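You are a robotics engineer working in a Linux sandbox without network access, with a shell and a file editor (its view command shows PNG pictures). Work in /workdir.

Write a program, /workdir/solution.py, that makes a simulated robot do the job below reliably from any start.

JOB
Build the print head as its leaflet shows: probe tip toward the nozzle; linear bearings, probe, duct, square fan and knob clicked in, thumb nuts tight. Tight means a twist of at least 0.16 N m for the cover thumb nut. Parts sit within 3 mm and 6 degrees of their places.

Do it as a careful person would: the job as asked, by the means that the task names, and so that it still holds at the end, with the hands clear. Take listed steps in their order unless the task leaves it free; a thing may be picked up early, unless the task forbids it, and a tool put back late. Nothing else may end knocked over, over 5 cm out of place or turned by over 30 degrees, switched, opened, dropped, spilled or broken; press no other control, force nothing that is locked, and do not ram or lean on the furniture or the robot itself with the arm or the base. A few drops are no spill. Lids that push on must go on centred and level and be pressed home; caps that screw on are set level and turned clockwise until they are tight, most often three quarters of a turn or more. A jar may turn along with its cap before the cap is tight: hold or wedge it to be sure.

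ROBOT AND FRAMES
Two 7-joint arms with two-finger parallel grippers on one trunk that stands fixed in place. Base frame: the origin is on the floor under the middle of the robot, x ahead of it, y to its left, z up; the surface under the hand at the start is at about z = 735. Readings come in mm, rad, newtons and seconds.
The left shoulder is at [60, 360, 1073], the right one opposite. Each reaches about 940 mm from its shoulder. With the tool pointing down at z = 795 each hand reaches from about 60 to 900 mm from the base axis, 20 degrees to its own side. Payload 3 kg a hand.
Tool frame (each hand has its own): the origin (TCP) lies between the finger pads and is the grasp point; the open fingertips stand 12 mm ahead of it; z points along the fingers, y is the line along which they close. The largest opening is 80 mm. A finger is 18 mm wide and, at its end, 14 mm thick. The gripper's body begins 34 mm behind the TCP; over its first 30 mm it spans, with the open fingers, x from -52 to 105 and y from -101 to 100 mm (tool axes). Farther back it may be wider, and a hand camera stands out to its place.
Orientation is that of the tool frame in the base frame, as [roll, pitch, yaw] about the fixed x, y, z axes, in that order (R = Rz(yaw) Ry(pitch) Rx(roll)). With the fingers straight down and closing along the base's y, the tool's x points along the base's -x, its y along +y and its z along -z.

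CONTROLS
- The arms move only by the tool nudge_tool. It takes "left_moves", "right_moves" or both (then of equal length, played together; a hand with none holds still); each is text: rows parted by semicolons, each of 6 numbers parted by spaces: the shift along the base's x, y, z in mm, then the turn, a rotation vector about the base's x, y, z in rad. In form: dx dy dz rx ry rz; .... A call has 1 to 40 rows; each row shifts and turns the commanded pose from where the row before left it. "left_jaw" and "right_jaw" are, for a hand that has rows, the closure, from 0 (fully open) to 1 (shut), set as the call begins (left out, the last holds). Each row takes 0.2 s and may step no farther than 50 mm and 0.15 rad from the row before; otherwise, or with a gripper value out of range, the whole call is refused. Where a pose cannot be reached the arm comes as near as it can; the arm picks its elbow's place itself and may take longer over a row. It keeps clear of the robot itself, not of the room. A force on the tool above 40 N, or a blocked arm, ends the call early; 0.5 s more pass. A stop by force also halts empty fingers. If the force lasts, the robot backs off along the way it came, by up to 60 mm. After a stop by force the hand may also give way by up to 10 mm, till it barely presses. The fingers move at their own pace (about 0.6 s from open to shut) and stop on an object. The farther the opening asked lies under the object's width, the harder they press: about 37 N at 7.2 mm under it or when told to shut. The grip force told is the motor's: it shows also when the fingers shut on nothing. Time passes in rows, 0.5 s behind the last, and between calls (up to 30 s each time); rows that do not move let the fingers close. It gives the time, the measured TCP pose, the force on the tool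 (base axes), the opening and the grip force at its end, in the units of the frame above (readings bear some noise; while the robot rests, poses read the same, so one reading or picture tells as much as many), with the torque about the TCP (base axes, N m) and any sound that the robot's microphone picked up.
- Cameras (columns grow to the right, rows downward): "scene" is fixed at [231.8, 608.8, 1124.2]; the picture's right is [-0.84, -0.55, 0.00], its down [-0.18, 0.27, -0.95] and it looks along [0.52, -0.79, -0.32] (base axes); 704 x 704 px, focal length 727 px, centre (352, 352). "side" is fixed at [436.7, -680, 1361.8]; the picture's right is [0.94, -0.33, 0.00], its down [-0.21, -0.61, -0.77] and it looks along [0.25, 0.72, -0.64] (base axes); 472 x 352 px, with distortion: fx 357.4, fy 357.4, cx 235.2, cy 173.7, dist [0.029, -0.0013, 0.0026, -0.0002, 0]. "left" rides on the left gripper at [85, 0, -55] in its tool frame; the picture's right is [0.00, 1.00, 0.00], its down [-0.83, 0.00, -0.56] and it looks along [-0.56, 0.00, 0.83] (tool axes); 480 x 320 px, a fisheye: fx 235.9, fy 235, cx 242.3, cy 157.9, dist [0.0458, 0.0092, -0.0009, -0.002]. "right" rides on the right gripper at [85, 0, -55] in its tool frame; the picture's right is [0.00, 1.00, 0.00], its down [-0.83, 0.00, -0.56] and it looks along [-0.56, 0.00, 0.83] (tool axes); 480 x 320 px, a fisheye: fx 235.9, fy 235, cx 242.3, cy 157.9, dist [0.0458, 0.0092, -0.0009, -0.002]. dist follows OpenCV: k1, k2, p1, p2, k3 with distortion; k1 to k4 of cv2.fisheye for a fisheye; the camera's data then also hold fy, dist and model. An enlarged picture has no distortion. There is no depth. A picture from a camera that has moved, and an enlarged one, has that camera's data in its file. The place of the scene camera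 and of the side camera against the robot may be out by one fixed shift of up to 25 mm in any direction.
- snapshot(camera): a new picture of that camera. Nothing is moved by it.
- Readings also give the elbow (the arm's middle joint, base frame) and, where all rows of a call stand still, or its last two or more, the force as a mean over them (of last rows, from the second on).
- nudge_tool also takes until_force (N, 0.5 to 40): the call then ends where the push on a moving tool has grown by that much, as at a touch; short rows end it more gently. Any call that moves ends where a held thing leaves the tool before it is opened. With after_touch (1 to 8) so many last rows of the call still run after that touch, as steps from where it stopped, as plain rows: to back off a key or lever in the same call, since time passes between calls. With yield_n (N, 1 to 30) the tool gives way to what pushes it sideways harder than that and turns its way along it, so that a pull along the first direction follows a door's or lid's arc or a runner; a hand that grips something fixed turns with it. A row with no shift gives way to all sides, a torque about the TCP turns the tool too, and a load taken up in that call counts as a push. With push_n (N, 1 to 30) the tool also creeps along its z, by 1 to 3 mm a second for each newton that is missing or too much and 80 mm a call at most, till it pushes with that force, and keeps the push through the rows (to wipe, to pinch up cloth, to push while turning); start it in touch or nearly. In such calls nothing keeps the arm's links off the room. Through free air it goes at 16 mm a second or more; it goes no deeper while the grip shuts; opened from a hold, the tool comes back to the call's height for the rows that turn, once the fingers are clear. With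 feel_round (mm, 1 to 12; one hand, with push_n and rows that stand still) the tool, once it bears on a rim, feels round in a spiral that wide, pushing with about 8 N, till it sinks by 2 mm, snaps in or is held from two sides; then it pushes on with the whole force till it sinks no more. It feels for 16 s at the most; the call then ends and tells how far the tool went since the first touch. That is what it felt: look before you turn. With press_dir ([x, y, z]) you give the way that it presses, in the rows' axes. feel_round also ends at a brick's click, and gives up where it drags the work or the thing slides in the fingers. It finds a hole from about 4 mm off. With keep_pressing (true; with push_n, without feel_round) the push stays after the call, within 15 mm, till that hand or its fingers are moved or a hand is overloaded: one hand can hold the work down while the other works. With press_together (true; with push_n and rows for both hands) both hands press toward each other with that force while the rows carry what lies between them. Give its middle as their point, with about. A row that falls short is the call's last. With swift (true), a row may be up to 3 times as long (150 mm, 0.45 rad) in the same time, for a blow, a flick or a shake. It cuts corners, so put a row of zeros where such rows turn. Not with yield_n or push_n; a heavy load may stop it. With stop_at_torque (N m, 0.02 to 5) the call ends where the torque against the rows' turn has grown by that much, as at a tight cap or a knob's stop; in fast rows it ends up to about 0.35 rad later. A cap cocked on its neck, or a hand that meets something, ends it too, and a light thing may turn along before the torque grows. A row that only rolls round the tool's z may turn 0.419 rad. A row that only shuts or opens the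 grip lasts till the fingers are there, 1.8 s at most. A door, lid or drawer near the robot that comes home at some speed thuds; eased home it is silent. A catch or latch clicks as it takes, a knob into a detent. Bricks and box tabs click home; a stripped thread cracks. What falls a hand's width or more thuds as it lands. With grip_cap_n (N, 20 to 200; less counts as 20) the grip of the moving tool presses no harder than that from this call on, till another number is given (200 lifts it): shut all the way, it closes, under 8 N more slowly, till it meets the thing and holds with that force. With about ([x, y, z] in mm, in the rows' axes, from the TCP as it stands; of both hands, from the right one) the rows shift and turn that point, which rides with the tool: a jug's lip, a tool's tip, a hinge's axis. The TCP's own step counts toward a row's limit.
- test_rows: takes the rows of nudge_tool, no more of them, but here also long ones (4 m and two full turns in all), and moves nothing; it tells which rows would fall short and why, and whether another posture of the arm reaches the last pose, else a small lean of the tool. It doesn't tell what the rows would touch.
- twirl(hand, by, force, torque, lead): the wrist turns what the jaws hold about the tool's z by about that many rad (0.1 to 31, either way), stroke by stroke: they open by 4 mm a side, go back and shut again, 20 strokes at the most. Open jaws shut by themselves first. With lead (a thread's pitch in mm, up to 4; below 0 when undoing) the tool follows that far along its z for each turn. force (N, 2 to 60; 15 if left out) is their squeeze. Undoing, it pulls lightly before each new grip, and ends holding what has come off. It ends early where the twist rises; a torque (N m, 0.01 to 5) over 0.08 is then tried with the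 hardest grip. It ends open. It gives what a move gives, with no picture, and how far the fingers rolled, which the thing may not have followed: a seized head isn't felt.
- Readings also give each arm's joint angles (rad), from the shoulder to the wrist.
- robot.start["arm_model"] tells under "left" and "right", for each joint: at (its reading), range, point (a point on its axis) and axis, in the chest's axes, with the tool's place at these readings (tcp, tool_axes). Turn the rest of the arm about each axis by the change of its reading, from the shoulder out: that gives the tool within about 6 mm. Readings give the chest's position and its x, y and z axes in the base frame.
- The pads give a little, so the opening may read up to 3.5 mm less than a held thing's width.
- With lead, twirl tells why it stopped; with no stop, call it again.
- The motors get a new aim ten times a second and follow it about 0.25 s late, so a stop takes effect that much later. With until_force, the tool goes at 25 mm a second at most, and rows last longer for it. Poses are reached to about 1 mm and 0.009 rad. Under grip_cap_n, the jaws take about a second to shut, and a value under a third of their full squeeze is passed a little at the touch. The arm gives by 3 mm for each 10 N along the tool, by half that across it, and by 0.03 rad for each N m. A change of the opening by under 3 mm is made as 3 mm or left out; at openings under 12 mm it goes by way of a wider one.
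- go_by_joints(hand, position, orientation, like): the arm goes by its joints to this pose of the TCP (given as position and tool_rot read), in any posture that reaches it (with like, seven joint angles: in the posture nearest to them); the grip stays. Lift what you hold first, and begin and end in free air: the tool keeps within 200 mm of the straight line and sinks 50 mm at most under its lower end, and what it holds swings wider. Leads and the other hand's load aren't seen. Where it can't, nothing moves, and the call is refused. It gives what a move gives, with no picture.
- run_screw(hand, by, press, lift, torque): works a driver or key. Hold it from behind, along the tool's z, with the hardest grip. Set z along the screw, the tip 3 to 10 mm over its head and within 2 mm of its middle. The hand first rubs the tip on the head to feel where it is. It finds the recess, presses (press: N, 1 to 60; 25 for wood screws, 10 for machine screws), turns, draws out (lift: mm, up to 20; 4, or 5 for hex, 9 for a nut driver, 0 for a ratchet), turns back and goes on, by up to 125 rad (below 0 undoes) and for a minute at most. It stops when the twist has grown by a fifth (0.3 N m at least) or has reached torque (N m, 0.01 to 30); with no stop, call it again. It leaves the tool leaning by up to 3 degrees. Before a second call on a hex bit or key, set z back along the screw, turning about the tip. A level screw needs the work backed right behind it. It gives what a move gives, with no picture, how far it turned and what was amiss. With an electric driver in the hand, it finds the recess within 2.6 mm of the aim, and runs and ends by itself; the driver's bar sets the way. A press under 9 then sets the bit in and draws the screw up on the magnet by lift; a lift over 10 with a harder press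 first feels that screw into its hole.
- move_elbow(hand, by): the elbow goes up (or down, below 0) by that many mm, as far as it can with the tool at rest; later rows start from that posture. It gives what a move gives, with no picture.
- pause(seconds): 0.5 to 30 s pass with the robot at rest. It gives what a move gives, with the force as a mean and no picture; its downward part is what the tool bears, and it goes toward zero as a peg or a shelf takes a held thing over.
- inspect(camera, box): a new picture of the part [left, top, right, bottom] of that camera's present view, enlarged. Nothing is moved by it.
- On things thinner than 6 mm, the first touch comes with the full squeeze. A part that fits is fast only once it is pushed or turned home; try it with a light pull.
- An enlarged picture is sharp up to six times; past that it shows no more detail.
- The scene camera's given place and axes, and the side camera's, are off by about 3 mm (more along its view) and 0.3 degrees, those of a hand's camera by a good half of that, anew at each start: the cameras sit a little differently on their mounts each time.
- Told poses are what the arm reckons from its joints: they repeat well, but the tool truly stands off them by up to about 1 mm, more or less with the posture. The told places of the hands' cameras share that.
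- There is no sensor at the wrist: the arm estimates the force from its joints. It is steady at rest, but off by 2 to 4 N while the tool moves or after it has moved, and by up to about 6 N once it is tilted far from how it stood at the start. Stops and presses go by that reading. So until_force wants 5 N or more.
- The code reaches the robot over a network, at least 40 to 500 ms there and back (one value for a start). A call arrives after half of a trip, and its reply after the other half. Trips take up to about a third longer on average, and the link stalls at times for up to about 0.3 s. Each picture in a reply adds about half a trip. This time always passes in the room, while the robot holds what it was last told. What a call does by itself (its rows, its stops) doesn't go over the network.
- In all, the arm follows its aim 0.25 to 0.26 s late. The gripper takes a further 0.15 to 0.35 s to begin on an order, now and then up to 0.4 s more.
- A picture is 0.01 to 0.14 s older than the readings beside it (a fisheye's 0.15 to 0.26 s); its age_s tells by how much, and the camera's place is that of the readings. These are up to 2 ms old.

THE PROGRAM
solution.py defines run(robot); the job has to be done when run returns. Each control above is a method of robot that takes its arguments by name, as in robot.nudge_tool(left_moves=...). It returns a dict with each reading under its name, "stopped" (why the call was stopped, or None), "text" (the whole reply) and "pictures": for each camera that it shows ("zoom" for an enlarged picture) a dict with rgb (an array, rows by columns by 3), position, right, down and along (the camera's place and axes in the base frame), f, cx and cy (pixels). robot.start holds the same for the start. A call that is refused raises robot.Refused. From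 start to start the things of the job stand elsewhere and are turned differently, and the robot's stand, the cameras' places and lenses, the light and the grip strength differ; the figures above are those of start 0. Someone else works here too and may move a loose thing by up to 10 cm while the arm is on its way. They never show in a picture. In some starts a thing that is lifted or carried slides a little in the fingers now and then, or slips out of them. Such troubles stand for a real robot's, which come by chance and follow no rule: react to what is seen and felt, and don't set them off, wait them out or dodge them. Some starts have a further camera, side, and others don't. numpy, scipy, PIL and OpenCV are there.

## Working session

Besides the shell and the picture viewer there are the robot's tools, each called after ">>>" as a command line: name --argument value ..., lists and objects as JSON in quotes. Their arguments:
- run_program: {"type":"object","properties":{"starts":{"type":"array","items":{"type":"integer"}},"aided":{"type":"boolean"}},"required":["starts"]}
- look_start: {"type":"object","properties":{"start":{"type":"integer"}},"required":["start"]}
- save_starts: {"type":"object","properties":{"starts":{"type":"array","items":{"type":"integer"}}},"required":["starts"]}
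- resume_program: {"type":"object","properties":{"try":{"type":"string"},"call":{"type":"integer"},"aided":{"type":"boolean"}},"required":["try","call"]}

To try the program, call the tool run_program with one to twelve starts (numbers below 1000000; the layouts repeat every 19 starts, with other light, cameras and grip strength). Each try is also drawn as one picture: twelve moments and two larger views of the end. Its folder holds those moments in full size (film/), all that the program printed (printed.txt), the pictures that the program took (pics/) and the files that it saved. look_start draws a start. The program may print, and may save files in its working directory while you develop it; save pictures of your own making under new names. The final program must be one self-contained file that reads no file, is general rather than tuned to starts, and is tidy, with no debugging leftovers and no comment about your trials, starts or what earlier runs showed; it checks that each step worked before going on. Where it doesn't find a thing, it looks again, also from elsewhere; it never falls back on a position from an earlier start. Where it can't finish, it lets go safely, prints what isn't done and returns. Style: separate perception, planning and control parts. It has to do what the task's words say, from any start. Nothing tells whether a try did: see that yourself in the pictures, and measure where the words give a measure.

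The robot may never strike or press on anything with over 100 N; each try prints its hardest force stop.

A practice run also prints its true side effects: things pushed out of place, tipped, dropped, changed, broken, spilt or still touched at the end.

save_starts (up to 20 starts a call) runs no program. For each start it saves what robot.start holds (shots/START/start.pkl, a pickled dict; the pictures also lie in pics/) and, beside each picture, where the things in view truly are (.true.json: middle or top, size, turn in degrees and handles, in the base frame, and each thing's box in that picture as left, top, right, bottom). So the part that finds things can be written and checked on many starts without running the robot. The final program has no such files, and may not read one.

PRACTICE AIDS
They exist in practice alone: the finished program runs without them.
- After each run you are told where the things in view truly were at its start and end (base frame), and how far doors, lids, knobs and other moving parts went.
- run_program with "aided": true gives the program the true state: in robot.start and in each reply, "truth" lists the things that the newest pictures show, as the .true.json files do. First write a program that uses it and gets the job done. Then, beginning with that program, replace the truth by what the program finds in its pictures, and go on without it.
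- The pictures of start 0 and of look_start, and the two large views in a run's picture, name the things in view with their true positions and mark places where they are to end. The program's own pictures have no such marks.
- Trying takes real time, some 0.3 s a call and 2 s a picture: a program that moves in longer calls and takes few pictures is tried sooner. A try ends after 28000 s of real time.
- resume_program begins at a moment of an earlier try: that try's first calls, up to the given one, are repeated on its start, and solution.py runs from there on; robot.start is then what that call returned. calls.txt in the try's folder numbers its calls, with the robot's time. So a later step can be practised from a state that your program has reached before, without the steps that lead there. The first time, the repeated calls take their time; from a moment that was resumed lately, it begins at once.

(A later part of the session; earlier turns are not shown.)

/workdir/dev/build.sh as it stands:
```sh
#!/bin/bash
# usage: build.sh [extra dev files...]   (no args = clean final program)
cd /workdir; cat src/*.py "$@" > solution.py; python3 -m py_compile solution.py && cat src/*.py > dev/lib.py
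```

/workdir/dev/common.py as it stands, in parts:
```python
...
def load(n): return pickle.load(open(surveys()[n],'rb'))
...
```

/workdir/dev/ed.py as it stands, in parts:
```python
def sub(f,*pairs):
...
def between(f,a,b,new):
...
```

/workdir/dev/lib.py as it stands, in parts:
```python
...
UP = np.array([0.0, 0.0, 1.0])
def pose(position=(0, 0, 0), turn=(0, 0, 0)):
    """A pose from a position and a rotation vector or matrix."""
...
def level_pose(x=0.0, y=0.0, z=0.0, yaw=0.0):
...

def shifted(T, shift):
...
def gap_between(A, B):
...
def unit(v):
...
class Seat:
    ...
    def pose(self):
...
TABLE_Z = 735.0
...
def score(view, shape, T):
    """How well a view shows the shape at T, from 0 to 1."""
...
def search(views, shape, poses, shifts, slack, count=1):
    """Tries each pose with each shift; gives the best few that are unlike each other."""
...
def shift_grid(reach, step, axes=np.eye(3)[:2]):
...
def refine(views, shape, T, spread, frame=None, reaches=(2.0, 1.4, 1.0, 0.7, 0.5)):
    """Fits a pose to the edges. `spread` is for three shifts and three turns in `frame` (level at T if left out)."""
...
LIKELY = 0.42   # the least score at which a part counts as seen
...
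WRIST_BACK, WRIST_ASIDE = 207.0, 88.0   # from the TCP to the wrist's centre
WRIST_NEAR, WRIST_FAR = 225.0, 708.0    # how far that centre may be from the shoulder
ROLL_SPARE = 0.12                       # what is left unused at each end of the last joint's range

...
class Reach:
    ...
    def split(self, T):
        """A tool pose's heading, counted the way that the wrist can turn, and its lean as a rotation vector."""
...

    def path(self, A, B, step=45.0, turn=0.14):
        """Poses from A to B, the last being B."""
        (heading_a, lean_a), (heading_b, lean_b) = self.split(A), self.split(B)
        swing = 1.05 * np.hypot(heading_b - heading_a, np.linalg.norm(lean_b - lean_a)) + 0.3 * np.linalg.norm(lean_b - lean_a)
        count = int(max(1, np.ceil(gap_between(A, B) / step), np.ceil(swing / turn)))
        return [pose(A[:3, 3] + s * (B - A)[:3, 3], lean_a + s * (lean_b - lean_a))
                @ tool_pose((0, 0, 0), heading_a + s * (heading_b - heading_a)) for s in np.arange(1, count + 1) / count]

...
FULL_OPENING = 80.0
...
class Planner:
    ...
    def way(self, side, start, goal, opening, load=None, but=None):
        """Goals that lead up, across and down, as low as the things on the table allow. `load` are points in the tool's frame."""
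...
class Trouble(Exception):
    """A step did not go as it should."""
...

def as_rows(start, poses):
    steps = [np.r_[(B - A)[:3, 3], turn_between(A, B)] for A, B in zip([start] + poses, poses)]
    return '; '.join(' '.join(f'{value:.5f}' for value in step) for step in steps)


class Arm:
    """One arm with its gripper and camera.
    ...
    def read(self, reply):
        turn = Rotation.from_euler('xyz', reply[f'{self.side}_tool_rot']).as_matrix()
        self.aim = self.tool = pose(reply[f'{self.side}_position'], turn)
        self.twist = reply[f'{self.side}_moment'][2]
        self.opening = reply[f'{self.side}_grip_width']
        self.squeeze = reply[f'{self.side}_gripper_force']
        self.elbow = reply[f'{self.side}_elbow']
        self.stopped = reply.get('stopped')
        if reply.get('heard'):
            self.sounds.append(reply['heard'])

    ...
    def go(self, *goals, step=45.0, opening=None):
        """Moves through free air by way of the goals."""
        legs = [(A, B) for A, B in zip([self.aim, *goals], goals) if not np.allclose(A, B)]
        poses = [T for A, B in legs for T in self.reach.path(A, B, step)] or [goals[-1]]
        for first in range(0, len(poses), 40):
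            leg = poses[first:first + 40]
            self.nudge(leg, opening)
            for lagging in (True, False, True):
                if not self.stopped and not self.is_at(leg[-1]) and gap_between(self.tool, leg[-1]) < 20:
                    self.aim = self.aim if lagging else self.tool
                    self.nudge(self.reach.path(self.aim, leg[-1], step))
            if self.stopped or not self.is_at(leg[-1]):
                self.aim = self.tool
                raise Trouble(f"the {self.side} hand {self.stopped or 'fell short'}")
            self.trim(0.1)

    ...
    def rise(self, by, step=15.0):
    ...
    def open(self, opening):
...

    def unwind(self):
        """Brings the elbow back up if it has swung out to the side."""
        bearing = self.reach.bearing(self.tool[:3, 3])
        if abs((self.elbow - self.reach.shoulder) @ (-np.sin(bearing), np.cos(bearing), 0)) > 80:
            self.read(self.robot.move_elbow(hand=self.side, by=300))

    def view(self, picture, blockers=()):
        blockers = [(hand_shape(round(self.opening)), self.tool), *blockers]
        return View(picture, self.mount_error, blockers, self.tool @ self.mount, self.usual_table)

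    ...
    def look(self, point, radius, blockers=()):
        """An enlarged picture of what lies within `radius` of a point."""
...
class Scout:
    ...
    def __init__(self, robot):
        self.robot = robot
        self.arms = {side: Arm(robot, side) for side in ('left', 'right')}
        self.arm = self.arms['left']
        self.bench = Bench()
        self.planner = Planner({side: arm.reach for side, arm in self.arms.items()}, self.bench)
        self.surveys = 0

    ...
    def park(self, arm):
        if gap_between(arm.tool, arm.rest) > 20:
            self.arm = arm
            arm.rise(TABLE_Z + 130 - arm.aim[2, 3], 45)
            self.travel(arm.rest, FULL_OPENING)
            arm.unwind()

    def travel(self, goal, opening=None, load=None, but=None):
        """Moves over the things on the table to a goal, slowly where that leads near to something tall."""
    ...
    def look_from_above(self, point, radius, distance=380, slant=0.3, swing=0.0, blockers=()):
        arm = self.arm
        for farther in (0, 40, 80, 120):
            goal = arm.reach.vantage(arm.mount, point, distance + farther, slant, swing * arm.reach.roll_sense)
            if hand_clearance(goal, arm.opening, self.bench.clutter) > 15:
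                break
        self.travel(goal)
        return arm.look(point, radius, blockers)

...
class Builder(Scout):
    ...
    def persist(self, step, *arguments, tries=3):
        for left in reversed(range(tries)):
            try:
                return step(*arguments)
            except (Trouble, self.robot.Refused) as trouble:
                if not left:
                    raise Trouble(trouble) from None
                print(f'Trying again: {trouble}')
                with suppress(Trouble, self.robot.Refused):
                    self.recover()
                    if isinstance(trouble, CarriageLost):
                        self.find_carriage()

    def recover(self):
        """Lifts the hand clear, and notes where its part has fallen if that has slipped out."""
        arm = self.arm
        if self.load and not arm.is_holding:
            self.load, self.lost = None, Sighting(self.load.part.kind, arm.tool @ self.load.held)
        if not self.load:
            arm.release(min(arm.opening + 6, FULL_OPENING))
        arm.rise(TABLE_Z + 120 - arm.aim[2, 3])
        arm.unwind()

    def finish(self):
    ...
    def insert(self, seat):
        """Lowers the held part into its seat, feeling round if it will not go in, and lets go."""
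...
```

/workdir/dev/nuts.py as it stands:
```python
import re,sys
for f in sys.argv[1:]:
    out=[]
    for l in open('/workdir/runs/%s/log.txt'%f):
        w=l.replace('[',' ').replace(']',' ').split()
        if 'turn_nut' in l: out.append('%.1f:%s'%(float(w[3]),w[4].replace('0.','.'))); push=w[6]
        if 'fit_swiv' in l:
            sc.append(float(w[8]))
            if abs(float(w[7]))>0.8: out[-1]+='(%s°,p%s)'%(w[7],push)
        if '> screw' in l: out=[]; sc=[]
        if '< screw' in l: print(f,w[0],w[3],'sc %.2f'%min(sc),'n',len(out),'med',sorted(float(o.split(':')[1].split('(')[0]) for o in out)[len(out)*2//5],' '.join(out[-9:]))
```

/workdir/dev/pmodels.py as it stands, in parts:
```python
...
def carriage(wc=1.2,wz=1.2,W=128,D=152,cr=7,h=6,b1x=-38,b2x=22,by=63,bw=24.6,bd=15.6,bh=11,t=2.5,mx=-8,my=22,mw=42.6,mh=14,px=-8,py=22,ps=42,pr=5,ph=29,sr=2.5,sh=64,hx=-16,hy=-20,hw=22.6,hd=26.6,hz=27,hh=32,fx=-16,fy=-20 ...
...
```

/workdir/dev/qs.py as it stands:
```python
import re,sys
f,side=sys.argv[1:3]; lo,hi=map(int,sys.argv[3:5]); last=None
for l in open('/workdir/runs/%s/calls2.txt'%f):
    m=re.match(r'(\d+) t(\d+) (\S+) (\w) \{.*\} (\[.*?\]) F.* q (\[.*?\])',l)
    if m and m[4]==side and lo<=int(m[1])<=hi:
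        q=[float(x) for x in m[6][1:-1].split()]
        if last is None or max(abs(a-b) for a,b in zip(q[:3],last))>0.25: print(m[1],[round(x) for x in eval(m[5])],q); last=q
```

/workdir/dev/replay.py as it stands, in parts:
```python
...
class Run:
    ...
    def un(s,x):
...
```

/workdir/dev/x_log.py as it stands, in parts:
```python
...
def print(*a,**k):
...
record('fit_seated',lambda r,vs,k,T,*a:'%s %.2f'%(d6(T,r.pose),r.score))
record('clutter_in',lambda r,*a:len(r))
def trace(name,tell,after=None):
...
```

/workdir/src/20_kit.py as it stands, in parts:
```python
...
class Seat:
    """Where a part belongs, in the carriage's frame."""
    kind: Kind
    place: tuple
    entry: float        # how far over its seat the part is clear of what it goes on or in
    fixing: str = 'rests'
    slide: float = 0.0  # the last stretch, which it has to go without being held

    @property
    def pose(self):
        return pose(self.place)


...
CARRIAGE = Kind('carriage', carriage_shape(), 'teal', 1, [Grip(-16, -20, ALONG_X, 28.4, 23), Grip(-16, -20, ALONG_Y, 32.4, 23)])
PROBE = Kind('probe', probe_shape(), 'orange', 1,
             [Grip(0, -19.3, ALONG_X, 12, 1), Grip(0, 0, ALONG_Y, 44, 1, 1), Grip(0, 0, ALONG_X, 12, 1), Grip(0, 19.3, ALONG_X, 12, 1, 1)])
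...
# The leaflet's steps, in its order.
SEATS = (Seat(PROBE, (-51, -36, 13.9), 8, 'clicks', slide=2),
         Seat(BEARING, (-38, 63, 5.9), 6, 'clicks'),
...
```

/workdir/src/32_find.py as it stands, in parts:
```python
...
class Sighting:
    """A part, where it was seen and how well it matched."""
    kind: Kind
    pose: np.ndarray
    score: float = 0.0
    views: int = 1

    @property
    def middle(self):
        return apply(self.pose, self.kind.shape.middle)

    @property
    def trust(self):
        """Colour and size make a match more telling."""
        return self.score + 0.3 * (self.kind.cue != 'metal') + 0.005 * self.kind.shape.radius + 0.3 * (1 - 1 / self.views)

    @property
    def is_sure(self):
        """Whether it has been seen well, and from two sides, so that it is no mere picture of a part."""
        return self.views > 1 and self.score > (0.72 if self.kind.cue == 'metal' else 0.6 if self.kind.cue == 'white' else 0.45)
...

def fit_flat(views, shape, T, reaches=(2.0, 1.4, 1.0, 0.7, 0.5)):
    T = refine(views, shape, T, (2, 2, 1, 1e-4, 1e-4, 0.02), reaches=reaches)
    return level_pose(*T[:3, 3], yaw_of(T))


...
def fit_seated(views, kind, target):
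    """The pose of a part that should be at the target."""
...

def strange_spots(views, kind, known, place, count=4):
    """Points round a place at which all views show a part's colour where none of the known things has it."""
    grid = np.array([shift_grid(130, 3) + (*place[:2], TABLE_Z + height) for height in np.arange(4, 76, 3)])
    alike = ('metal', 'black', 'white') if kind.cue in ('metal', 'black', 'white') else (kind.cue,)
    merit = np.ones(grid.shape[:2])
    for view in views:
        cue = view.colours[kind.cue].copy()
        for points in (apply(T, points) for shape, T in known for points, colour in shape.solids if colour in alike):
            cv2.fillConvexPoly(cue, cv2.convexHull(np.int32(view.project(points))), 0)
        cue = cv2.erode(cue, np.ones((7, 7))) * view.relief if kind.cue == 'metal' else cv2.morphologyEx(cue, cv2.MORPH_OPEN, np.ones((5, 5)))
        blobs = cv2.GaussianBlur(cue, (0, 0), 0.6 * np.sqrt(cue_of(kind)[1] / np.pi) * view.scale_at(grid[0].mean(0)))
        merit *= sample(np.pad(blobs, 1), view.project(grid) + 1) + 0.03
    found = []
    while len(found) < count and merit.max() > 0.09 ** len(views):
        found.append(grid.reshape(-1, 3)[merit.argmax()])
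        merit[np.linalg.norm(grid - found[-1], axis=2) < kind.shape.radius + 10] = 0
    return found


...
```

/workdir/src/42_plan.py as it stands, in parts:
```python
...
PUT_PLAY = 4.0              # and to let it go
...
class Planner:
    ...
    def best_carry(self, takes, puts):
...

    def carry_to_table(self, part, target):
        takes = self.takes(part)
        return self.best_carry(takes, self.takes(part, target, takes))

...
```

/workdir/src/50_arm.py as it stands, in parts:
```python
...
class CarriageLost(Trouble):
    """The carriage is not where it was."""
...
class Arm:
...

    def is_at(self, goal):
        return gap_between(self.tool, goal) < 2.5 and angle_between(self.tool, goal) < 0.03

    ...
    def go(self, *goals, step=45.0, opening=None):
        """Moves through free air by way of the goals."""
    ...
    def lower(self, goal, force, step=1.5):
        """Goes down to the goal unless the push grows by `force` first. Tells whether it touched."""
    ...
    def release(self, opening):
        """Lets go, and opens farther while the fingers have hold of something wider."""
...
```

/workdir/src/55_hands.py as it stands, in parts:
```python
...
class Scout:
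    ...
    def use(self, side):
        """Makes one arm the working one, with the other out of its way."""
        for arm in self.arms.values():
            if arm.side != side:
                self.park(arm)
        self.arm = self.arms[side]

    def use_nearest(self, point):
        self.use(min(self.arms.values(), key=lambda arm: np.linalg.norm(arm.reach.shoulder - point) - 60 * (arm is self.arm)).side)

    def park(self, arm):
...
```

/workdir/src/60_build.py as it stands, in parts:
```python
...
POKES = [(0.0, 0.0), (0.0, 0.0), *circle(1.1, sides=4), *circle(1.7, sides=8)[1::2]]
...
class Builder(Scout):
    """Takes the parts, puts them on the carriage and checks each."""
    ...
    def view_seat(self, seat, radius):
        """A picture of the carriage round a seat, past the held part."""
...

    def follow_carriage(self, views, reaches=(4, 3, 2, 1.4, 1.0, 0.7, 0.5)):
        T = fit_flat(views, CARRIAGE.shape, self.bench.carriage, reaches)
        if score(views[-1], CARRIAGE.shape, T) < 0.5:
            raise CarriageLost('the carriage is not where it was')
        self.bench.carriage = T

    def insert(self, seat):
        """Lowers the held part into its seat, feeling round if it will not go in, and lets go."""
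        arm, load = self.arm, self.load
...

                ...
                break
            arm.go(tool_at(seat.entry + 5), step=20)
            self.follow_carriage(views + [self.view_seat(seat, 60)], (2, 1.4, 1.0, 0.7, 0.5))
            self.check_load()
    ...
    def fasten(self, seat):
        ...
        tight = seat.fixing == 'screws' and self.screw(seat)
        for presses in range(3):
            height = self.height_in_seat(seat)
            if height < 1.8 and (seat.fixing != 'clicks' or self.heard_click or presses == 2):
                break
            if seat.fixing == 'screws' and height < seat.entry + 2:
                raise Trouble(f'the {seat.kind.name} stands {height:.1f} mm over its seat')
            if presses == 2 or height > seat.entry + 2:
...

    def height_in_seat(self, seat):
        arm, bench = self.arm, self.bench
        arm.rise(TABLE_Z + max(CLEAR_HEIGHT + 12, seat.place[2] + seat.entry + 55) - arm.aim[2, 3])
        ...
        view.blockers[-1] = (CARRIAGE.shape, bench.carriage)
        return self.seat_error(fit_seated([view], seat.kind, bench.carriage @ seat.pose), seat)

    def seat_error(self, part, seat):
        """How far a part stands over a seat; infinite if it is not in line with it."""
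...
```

```bash
cd /workdir/dev; python3 - <<'E'
import re,glob,numpy as np
for f in sorted(glob.glob('../runs/02[56]_*/calls2.txt')):
    Q=[];me=0
    for l in open(f):
        m=re.match(r'(\d+) t(\d+) (\S+) (\w) \{.*\} (\[.*?\]) F.* q (\[.*?\])',l)
        if m: Q.append([float(x) for x in m[6][1:-1].split()]); me+=m[3]=='move_'
    Q=np.array(Q); a=np.abs(Q[:,2])
    print(f[8:20],len(Q),'>.4 %d >.5 %d >.7 %d >1 %d max %.1f'%((a>.45).sum(),(a>.55).sum(),(a>.75).sum(),(a>1.05).sum(),a.max()),'elbow',me, 'short',open(f).read().count('out of reach'))
E
cat ed.py; python3 nuts.py 026_start2 026_start5 026_start6 026_start9 026_start10 026_start11 026_start13 | cut -c1-260
```

```text
025_start1/c 479 >.4 80 >.5 62 >.7 1 >1 0 max 0.8 elbow 4 short 4
025_start13/ 335 >.4 95 >.5 61 >.7 23 >1 2 max 1.4 elbow 2 short 2
025_start2/c 174 >.4 24 >.5 5 >.7 1 >1 0 max 0.8 elbow 2 short 8
025_start3/c 490 >.4 161 >.5 114 >.7 44 >1 2 max 1.4 elbow 3 short 3
025_start5/c 115 >.4 24 >.5 19 >.7 1 >1 0 max 0.8 elbow 0 short 0
025_start6/c 101 >.4 31 >.5 24 >.7 15 >1 4 max 2.3 elbow 2 short 2
025_start7/c 418 >.4 168 >.5 148 >.7 84 >1 9 max 2.3 elbow 3 short 3
025_start8/c 513 >.4 187 >.5 159 >.7 88 >1 46 max 2.6 elbow 3 short 3
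026_start10/ 456 >.4 103 >.5 50 >.7 1 >1 0 max 0.8 elbow 3 short 3
026_start11/ 464 >.4 122 >.5 89 >.7 18 >1 0 max 0.8 elbow 3 short 3
026_start12/ 243 >.4 148 >.5 143 >.7 138 >1 134 max 1.7 elbow 13 short 26
026_start13/ 473 >.4 277 >.5 242 >.7 158 >1 56 max 2.5 elbow 7 short 7
026_start2/c 525 >.4 104 >.5 88 >.7 18 >1 2 max 1.2 elbow 1 short 1
026_start5/c 458 >.4 189 >.5 153 >.7 95 >1 81 max 2.7 elbow 6 short 6
026_start6/c 532 >.4 345 >.5 307 >.7 215 >1 184 max 2.5 elbow 6 short 6
026_start9/c 408 >.4 150 >.5 130 >.7 75 >1 18 max 1.9 elbow 1 short 1
def sub(f,*pairs):
    f='/workdir/'+f; s=open(f).read()
    for a,b in zip(pairs[::2],pairs[1::2]):
        assert s.count(a)==1,(f,a,s.count(a)); s=s.replace(a,b)
    open(f,'w').write(s)
def between(f,a,b,new):
    f='/workdir/'+f; s=open(f).read(); i=s.index(a); j=s.index(b,i) if b else len(s)
    open(f,'w').write(s[:i]+new+s[j:])
026_start2 549 True sc 0.74 n 27 med -0.14 37.6:-.12 37.8:-.14 38.1:.01 38.3:-.06(-8.1°,p4.7) 38.3:-.01 38.4:.01 38.4:.04 38.5:.15 38.5:.05(-5.2°,p4.6)
026_start2 665 True sc 0.75 n 27 med -0.15 37.6:-.09 37.8:-.08 38.1:.16 38.3:.11(-3.4°,p4.1) 38.3:.12 38.4:.08 38.4:.19 38.5:.12 38.5:.10(-7.1°,p3.6)
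026_start5 492 True sc 0.67 n 27 med -0.06 37.6:.11 37.8:-.03 38.1:.14 38.3:.11(-8.1°,p4.3) 38.3:.24 38.4:.22 38.4:.28 38.5:.25 38.5:.14(-7.6°,p4.0)
026_start5 609 True sc 0.61 n 33 med 0.16 38.4:.30 38.5:.32 38.5:.25(-9.1°,p4.1) 38.7:.36(-14.°,p4.3) 38.8:.35 38.8:.46 38.8:.36 38.9:.42 38.9:.30(-8.8°,p4.2)
026_start6 586 True sc 0.65 n 41 med 0.09 37.6:.02 37.8:.14 38.1:.38 38.3:.24(-2.4°,p4.8) 38.3:.51 38.4:.50 38.4:.48 38.5:.27 38.5:.23
026_start6 699 True sc 0.69 n 28 med 0.1 37.8:.15 38.1:.32 38.3:.29 38.6:.37(-10.2°,p3.7) 38.6:.33 38.6:.32 38.7:.41 38.7:.38 38.7:.37(-6.2°,p3.5)
026_start9 443 True sc 0.70 n 33 med 0.0 38.4:.21 38.5:.15 38.5:.19(-8.2°,p3.9) 38.7:.32(-12.2°,p3.8) 38.8:.19 38.8:.28 38.8:.18 38.9:.14 38.9:.15(-9.°,p3.8)
026_start9 550 True sc 0.79 n 27 med 0.04 37.6:.06 37.8:.16 38.1:.19 38.3:.24(-6.4°,p3.4) 38.3:.34 38.4:.29 38.4:.30 38.5:.24 38.5:.24(-4.°,p3.2)
026_start10 509 True sc 0.78 n 34 med -0.21 38.7:-.09 38.7:-.03 38.7:-.04(-8.1°,p4.3) 39.0:-.04(-14.°,p4.3) 39.0:.05 39.0:-.03 39.1:-.09 39.1:.05 39.2:.09(-8.2°,p4.2)
026_start10 615 True sc 0.76 n 27 med -0.24 37.6:-.27 37.8:-.09 38.1:.01 38.3:.10 38.3:.11 38.4:.12 38.4:-.03 38.5:.07 38.5:-.02(-7.5°,p5.0)
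026_start11 527 True sc 0.62 n 27 med 0.13 37.6:.07 37.8:.25 38.1:.21 38.3:.30(-6.3°,p4.9) 38.3:.30 38.4:.36 38.4:.40 38.5:.26 38.5:.26(-7.3°,p4.8)
026_start11 639 True sc 0.74 n 27 med 0.12 37.6:.04 37.8:.20 38.1:.28 38.3:.22(-8.9°,p5.9) 38.3:.38 38.4:.38 38.4:.38 38.5:.49 38.5:.40(-5.7°,p5.9)
026_start13 497 True sc 0.71 n 26 med -0.01 37.3:.03 37.6:.19 37.8:.22 38.1:.23 38.1:.17 38.1:.38 38.2:.25 38.2:.25 38.2:.14(-2.2°,p4.4)
026_start13 609 True sc 0.77 n 27 med -0.04 37.6:.02 37.8:-.03 38.1:.05 38.3:-.04(-7.6°,p4.5) 38.3:.14 38.4:.27 38.4:.34 38.5:-.04 38.5:.32(-8.4°,p4.5)
```

```bash
cd /workdir/dev; cp -r ../src ../src_026; python3 - <<'E'
from ed import *
sub('src/40_reach.py',
"ROLL_SPARE = 0.12 ","""UPPER_ARM, FOREARM = 326.6, 392.8
ELBOW_AHEAD = 0.255                     # by this angle the elbow stands off the upper arm's axis
ROLL_SPARE = 0.12 """,
"""    def path(self, A, B""",'''    def upper_arm_lean(self, T):
        """How far the upper arm leans forward at a tool pose."""
        out = T[:3, 3] - WRIST_BACK * T[:3, 2] - self.shoulder
        out -= WRIST_ASIDE * unit(out - (out @ T[:3, 2]) * T[:3, 2])
        distance = np.linalg.norm(out)
        bend = np.arccos(np.clip((UPPER_ARM ** 2 + distance ** 2 - FOREARM ** 2) / (2 * UPPER_ARM * distance), -1, 1))
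        return np.arccos(out[2] / distance) - bend - ELBOW_AHEAD

    def path(self, A, B''')
sub('src/50_arm.py',
'''def as_rows(''','''class FellShort(Trouble):
    """The arm does not get to a pose."""


def as_rows(''',
"self.elbow = reply[f'{self.side}_elbow']","self.joints = reply[f'{self.side}_joint angles']",
"""                raise Trouble(f"the {self.side} hand {self.stopped or 'fell short'}")""",
"""                raise Trouble(f'the {self.side} hand {self.stopped}') if self.stopped else FellShort(f'the {self.side} hand fell short')""")
between('src/50_arm.py','    def unwind(self):','    def view(self','''    def unwind(self):
        """Brings the elbow back up if it has swung aside. With the upper arm leaning the wrong way, that would wind the shoulder up."""
        if abs(self.joints[2]) > 0.5 and self.joints[1] * self.reach.upper_arm_lean(self.tool) > 0.03:
            self.read(self.robot.move_elbow(hand=self.side, by=300))

''')
sub('src/55_hands.py',
"""            self.travel(arm.rest, FULL_OPENING)
            arm.unwind()
""","""            self.travel(arm.rest, FULL_OPENING)
""",
"""        arm = self.arm
        goals = self.planner.way(""","""        arm = self.arm
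        arm.unwind()
        goals = self.planner.way(""",
"""        self.travel(goal)
        return arm.look(point""","""        with suppress(FellShort):
            self.travel(goal)
        return arm.look(point""")
sub('src/60_build.py',
"""                    if isinstance(trouble, CarriageLost):
""","""                    if isinstance(trouble, FellShort):
                        self.travel(self.arm.rest)
                    if isinstance(trouble, CarriageLost):
""",
"""        arm.rise(TABLE_Z + 120 - arm.aim[2, 3])
        arm.unwind()
""","""        arm.rise(TABLE_Z + 120 - arm.aim[2, 3])
""")
E
./build.sh 2>/dev/null || (cd ..; dev/build.sh dev/x_log.py); python3 - <<'E'
import sys,pickle; sys.path.insert(0,'/workdir/dev')
from lib import *
s=pickle.load(open('/workdir/shots/0/start.pkl','rb'))
class R: start=s
for side in ('left','right'):
    a=Arm(R,side); print(a.joints[1],a.reach.upper_arm_lean(a.tool),a.reach.upper_arm_lean(a.rest))
E
grep -h -B1 " move_ " ../runs/026_start{6,13,5}/calls2.txt | grep -o '^[0-9]* t[0-9]* [a-z_]* [lr]\|} \[[^]]*\]\|q \[[^]]*\]' | paste - - - | head -44
```

```text
-0.351 -0.34615575071293814 -0.5633373381703934
-0.337 -0.33493214169750163 -0.5633373381703934
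206 t349 nudge r	} [572.9, -183.9, 854.1]	q [-0.6  0.5  0.9 -1. ]
207 t350 move_ r	} [572.7, -183.3, 855.0]	q [-0.4  0.4  0.6 -1.3]
241 t440 nudge r	} [572.4, -196.8, 854.9]	q [-0.8  0.6  1.  -1.4]
242 t441 move_ r	} [572.6, -196.5, 854.8]	q [-0.3  0.4  0.5 -1.9]
268 t483 nudge r	} [350.6, -568.7, 1041.6]	q [-0.1 -0.6 -0.5 -0.1]
269 t484 move_ r	} [350.8, -568.3, 1041.5]	q [-0.6 -0.6 -0.  -0.3]
297 t529 nudge r	} [350.3, -570.3, 1043.2]	q [-1.1 -0.6  0.5 -0.6]
298 t530 move_ r	} [350.6, -570.0, 1043.5]	q [-1.  -0.6  0.4 -0.5]
591 t912 nudge r	} [349.6, -570.4, 1041.9]	q [-1.3 -0.7  0.6 -0.7]
592 t913 move_ r	} [350.2, -570.8, 1042.6]	q [-1.  -0.6  0.3 -0.5]
751 t1141 nudge r	} [349.2, -568.6, 1042.0]	q [-1.3 -0.7  0.6 -0.7]
752 t1142 move_ r	} [349.0, -569.0, 1041.7]	q [-1.  -0.6  0.4 -0.5]
83 t145 nudge r	} [349.8, -570.1, 1042.1]	q [ 0.1 -0.7 -0.7  0.1]
84 t147 move_ r	} [350.3, -569.4, 1043.0]	q [-0.3 -0.6 -0.3 -0.2]
112 t206 nudge l	} [350.8, 570.6, 1042.0]	q [-2.6  1.   2.2  0.4]
113 t208 move_ l	} [350.9, 570.3, 1042.1]	q [-2.8  0.8  2.3  0.2]
366 t566 nudge l	} [349.3, 569.8, 1043.3]	q [-2.6  1.1  2.1  0.4]
367 t568 move_ l	} [349.6, 568.9, 1043.7]	q [-2.9  0.8  2.3  0.2]
394 t610 nudge r	} [350.0, -571.1, 1043.0]	q [ 0.  -0.7 -0.6  0. ]
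395 t611 move_ r	} [350.3, -570.6, 1043.2]	q [-0.2 -0.6 -0.4 -0.1]
614 t902 nudge r	} [350.0, -569.9, 1043.5]	q [-0.2 -0.6 -0.4 -0.1]
615 t904 move_ r	} [350.0, -569.8, 1043.3]	q [-0.3 -0.6 -0.3 -0.2]
644 t953 nudge r	} [348.7, -570.5, 1044.3]	q [-1.2 -0.7  0.5 -0.6]
645 t954 move_ r	} [348.5, -570.8, 1044.5]	q [-0.8 -0.6  0.2 -0.4]
678 t1002 nudge l	} [349.0, 570.1, 1041.3]	q [-1.4 -0.7  0.7 -0.7]
679 t1004 move_ l	} [349.3, 570.0, 1041.7]	q [-1.  -0.6  0.3 -0.5]
120 t256 nudge r	} [350.3, -570.0, 1043.3]	q [-0.1 -0.6 -0.5 -0. ]
121 t257 move_ r	} [351.1, -570.0, 1043.5]	q [-0.5 -0.6 -0.1 -0.3]
263 t521 nudge r	} [349.5, -570.2, 1043.4]	q [ 0.  -0.7 -0.6  0. ]
264 t523 move_ r	} [350.1, -569.8, 1043.5]	q [-0.6 -0.6 -0.1 -0.3]
310 t610 nudge l	} [349.1, 569.1, 1043.5]	q [ 0.  -0.7 -0.6  0. ]
311 t612 move_ l	} [348.9, 569.5, 1043.0]	q [-0.6 -0.6 -0.1 -0.3]
335 t659 nudge r	} [350.4, -569.5, 1043.9]	q [-2.7  1.   2.2  0.4]
336 t661 move_ r	} [350.9, -569.3, 1044.0]	q [-2.8  0.9  2.3  0.2]
386 t760 nudge l	} [349.9, 569.3, 1042.9]	q [ 0.3 -0.9 -0.9  0.2]
387 t761 move_ l	} [350.1, 568.9, 1042.7]	q [-0.2 -0.6 -0.4 -0.1]
497 t948 nudge r	} [349.0, -571.4, 1042.3]	q [-1.4 -0.8  0.7 -0.8]
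498 t950 move_ r	} [350.1, -571.0, 1042.6]	q [-1.  -0.6  0.3 -0.5]
```

```bash
cd /workdir/dev; cat > flips.py <<'E'
import re,glob,sys,numpy as np
for f in sorted(glob.glob('../runs/%s_*/calls2.txt'%sys.argv[1])):
    out=[];st={}
    for l in open(f):
        m=re.match(r'(\d+) t(\d+) (\S+) (\w) \{.*\} (\[.*?\]) F.* q (\[.*?\])',l)
        if m:
            q=[float(x) for x in m[6][1:-1].split()]; s=0 if abs(q[2])<1.15 else int(np.sign(q[1]))
            if s!=st.get(m[4],0): out.append('%s%s:%s'%(m[1],m[4],'-0+'[s+1])); st[m[4]]=s
    print(f[8:20],'elbow',open(f).read().count(' move_ '),' '.join(out))
E
python3 flips.py 02[56]; python3 qs.py 026_start6 l 300 760 | head -30
```

```text
025_start1/c elbow 4 
025_start13/ elbow 2 
025_start2/c elbow 2 
025_start3/c elbow 3 155r:- 157r:0
025_start5/c elbow 0 
025_start6/c elbow 2 158l:+
025_start7/c elbow 3 118l:- 121l:0 150l:+ 152l:0 175l:+ 226l:0
025_start8/c elbow 3 405r:- 472r:0
026_start10/ elbow 3 
026_start11/ elbow 3 
026_start12/ elbow 13 178r:- 351r:0
026_start13/ elbow 7 112l:+ 247l:0 314l:+ 318l:0 341l:+ 343l:0 363l:+ 396l:0 646l:- 678l:0
026_start2/c elbow 1 319l:+ 322l:0
026_start5/c elbow 6 335r:+ 388r:- 497r:0
026_start6/c elbow 6 394r:- 591r:0 707r:- 751r:0
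026_start9/c elbow 1 98l:- 122l:0
301 [499, 318, 820] [-0.0, 0.2, 0.1, -1.3]
304 [500, 317, 748] [0.0, 0.5, 0.0, -1.3]
307 [568, -21, 847] [0.5, 0.6, 0.1, -0.5]
322 [349, 570, 1044] [-0.3, -0.6, -0.4, -0.1]
370 [670, 136, 859] [0.3, 0.6, 0.1, -0.1]
393 [349, 570, 1042] [-0.4, -0.6, -0.3, -0.2]
593 [599, 296, 1030] [0.0, 0.3, 0.1, 0.0]
600 [589, 296, 750] [-0.1, 0.6, 0.2, -1.1]
603 [582, 11, 849] [0.1, 0.6, 0.5, -1.5]
616 [582, 10, 809] [0.8, 0.6, -0.2, 1.7]
619 [584, 10, 809] [-0.1, 0.8, 0.7, -2.7]
622 [584, 10, 809] [0.8, 0.6, -0.2, 1.7]
625 [584, 9, 808] [-0.1, 0.8, 0.7, -2.7]
628 [584, 9, 809] [0.8, 0.6, -0.2, 1.7]
631 [585, 8, 808] [-0.1, 0.8, 0.7, -2.7]
634 [585, 8, 809] [0.8, 0.6, -0.2, 1.7]
637 [587, 7, 808] [-0.1, 0.8, 0.7, -2.7]
640 [586, 7, 808] [0.8, 0.6, -0.2, 1.7]
643 [588, 6, 807] [-0.1, 0.8, 0.7, -2.7]
646 [588, 6, 808] [0.8, 0.6, -0.2, 1.7]
649 [589, 6, 808] [-0.1, 0.8, 0.7, -2.7]
652 [588, 6, 808] [0.8, 0.7, -0.2, 1.7]
655 [590, 5, 808] [-0.0, 0.8, 0.7, -2.3]
660 [590, 4, 809] [0.8, 0.7, -0.2, 1.7]
671 [590, 4, 808] [0.5, 0.6, 0.1, 0.6]
683 [590, 4, 808] [0.2, 0.7, 0.4, -0.7]
703 [368, 55, 1030] [0.2, 0.0, 0.6, 0.0]
706 [349, 570, 1042] [-0.5, -0.6, -0.2, -0.2]
```

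```bash
cd /workdir/dev; python3 - <<'E'
from ed import *
sub('src/32_find.py','''def strange_spots(''','''def offset_along(view, shape, target):
    """How far a rod lies from the target along its axis; 0 if it does not show there."""
    offsets = np.arange(-8, 8.1, 0.25)
    axis = target[:3, :3] @ shape.axis
    T = search([view], shape, [shifted(target, aside * np.cross(UP, axis)) for aside in (-0.4, 0, 0.4)], np.outer(offsets, axis), 0.4)[0]
    return (T - target)[:3, 3] @ axis if score(view, shape, T) > 0.6 else 0.0


def strange_spots(''')
sub('src/55_hands.py',
"""        self.arm = self.arms[side]

""","""        self.arm = self.arms[side]
        if self.arm.is_wound_up:
            self.park(self.arm)

""")
sub('src/50_arm.py','''    def is_at(self''','''    @property
    def is_wound_up(self):
        return self.joints[1] < 0 and abs(self.joints[2]) > 1.1

    def is_at(self''')
sub('src/20_kit.py',"""without being held
""","""without being held
    centres: bool = True    # whether it leads the part to its middle
""","'clicks', slide=2)","'clicks', slide=2, centres=False)")
between('src/60_build.py','    def follow_carriage','    def insert','''    def follow_carriage(self, views, reach=8.0):
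        """Fits the carriage anew, within `reach` of where it was."""
        poses = [self.bench.carriage @ level_pose(yaw=yaw) for yaw in np.linspace(-reach, reach, 7) / 130]
        T = fit_flat(views, CARRIAGE.shape, search(views, CARRIAGE.shape, poses, shift_grid(reach, 1), 0.8)[0])
        if score(views[-1], CARRIAGE.shape, T) < LIKELY:
            raise CarriageLost('the carriage is not where it was')
        self.bench.carriage = T

''')
sub('src/60_build.py',"[self.view_seat(seat, 60)], (2, 1.4, 1.0, 0.7, 0.5))","[self.view_seat(seat, 60)], 2.0)",
"""        for presses in range(3):
            height = self.height_in_seat(seat)
""","""        for presses in range(3):
            view = self.view_seated(seat)
            if not seat.centres and not self.heard_click and self.centre(seat, view):
                view = self.view_seated(seat)
            height = self.seat_error(fit_seated([view], seat.kind, self.bench.carriage @ seat.pose), seat)
""",
"""    def height_in_seat(self, seat):
""",'''    def view_seated(self, seat):
        """A picture of a part in its seat, with the hand drawn back."""
''',
"""        return self.seat_error(fit_seated([view], seat.kind, bench.carriage @ seat.pose), seat)
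""",'''        return view

    def centre(self, seat, view):
        """Draws a rod along its cradle if it does not lie in the middle. Tells whether it did."""
        arm, target = self.arm, self.bench.carriage @ seat.pose
        offset = offset_along(view, seat.kind.shape, target)
        hold = self.planner.hold_in_seat(arm.side, seat) if abs(offset) > 1.6 else None
        if hold is None:
            return False
        outward = np.sign(hold.grip.y)
        before, after = (target @ pose((0, outward * max(0, outward * shift), seat.slide)) @ hold.tool for shift in (offset, -offset))
        opening = hold.grip.width + PUT_PLAY + (0 if outward else 2 * abs(offset))
        arm.go(shifted(before, (arm.aim - before)[2, 3] * UP), shifted(before, 45 * UP), opening=opening, step=20)
        if not arm.lower(before, 10, 3):
            arm.open(0)
            arm.go(after, step=1)
            arm.release(opening)
        return True
''')
sub('src/42_plan.py','''    def carry_to_table(''','''    def hold_in_seat(self, side, seat):
        """The best hold that one arm has on a part in its seat."""
        puts = {key: put for key, put in self.puts(Sighting(seat.kind, seat.pose), seat).items() if key[0] == side}
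        return self.best_carry(puts, puts).hold if puts else None

    def carry_to_table(''')
sub('src/32_find.py',"""def fit_flat(views, shape, T, reaches=(2.0, 1.4, 1.0, 0.7, 0.5)):
    T = refine(views, shape, T, (2, 2, 1, 1e-4, 1e-4, 0.02), reaches=reaches)""","""def fit_flat(views, shape, T):
    T = refine(views, shape, T, (2, 2, 1, 1e-4, 1e-4, 0.02))""")
E
cd ..; dev/build.sh dev/x_log.py; cd dev; cat > t23.py <<'E'
from replay import *
import glob,time
np.set_printoptions(precision=1,suppress=True)
for d in sorted(glob.glob('../runs/026_*')):
    r=Run(d.split('/')[-1]); offs=[]; n=0; t=0
    for e in r.log:
        if e[1]=='fit_seated' and e[2][1][1]=='probe':
            a=r.un(e[2]); offs.append((e[0],round(offset_along(a[0][0],PROBE.shape,a[2]),2)))
        if e[1]=='fit_flat' and e[2][1][1]=='carriage':
            a,old=r.un(e[2]),r.un(e[3]); vs=a[0]; reach=8. if a[3][0]==4 else 2.; t0=time.time()
            poses = [a[2] @ level_pose(yaw=yaw) for yaw in np.linspace(-reach, reach, 7) / 130]
            T = fit_flat(vs, CARRIAGE.shape, search(vs, CARRIAGE.shape, poses, shift_grid(reach, 1), 0.8)[0]); n+=1; t+=time.time()-t0
            s0,s1=score(vs[-1],CARRIAGE.shape,old),score(vs[-1],CARRIAGE.shape,T)
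            if gap_between(T,old)>0.5 or s1<.55: print('  ',e[0],(T-old)[:3,3],'%.2f -> %.2f'%(s0,s1))
    print(d[8:],offs,n,'%.2f s'%(t/n),flush=True)
E
python3 t23.py
```

```text
   162 [-0.3  1.2 -0.4] 0.77 -> 0.89
   331 [-0.3 -0.5  0.3] 0.75 -> 0.87
   373 [0.2 0.5 0.1] 0.87 -> 0.85
   669 [-0.6  0.8 -0.1] 0.95 -> 0.94
026_start10 [(101, np.float64(0.75)), (106, np.float64(0.0))] 50 0.22 s
   197 [ 0.9  2.  -2. ] 0.71 -> 0.93
   226 [ 2.   2.8 -3.4] 0.61 -> 0.81
026_start11 [(86, np.float64(-1.75)), (91, np.float64(0.25))] 50 0.22 s
026_start12 [(88, np.float64(-0.25)), (94, np.float64(0.0))] 10 0.20 s
   153 [-1.1  0.7 -0.2] 0.61 -> 0.92
   203 [0.5 0.9 1.3] 0.60 -> 0.80
   217 [0.4 0.3 2.4] 0.79 -> 0.81
   260 [-0.3  0.1  0.9] 0.69 -> 0.73
   353 [-0.3 -0.4 -0.2] 0.59 -> 0.62
   632 [-0.5  0.7 -0.8] 0.87 -> 0.86
026_start13 [(134, np.float64(0.5)), (140, np.float64(0.0))] 49 0.23 s
   206 [-0.   1.2  0.1] 0.53 -> 0.83
   215 [-5.4 -0.2  0.2] 0.50 -> 0.85
   563 [ 3.4 -2.   0.3] 0.68 -> 0.80
   565 [ 2.5 -0.8 -0.1] 0.47 -> 0.65
026_start2 [(104, np.float64(-1.25)), (109, np.float64(0.0))] 57 0.22 s
   81 [-0.5  0.1 -0.4] 0.80 -> 0.82
   195 [ 0.8 -0.3 -0. ] 0.74 -> 0.85
   400 [ 0.8 -0.5 -0.8] 0.70 -> 0.96
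026_start5 [(88, np.float64(3.0)), (94, np.float64(2.75)), (99, np.float64(2.75))] 50 0.22 s
   109 [0.4 0.2 0.9] 0.77 -> 0.89
   749 [-1.  0. -0.] 0.81 -> 0.81
026_start6 [(91, np.float64(-0.5)), (96, np.float64(0.0))] 48 0.20 s
   211 [ 0.6  0.  -0.6] 0.89 -> 0.94
   598 [ 0.2 -1.   0.1] 0.82 -> 0.84
026_start9 [(90, np.float64(-0.75)), (95, np.float64(0.0))] 46 0.21 s
```

```bash
cd /workdir; sed -i 's/if score(views\[-1\], CARRIAGE.shape, T) < LIKELY:/if score(views[-1], CARRIAGE.shape, T) < 0.5:/' src/60_build.py
cat > dev/x_offprobe.py <<'E'


_ins=Builder.insert
def _insert(self,seat):
    POKES[0]=(0.0,2.8 if int(self.bench.carriage[0,3])%2 else -2.8) if seat.kind is PROBE else (0.0,0.0)
    return _ins(self,seat)
Builder.insert=_insert
E
sed -i "s/^record('clutter_in'/record('offset_along',lambda r,*a:'%.2f'%r)\nrecord('clutter_in'/" dev/x_log.py
dev/build.sh dev/x_log.py dev/x_offprobe.py
```

```text
(no output)
```

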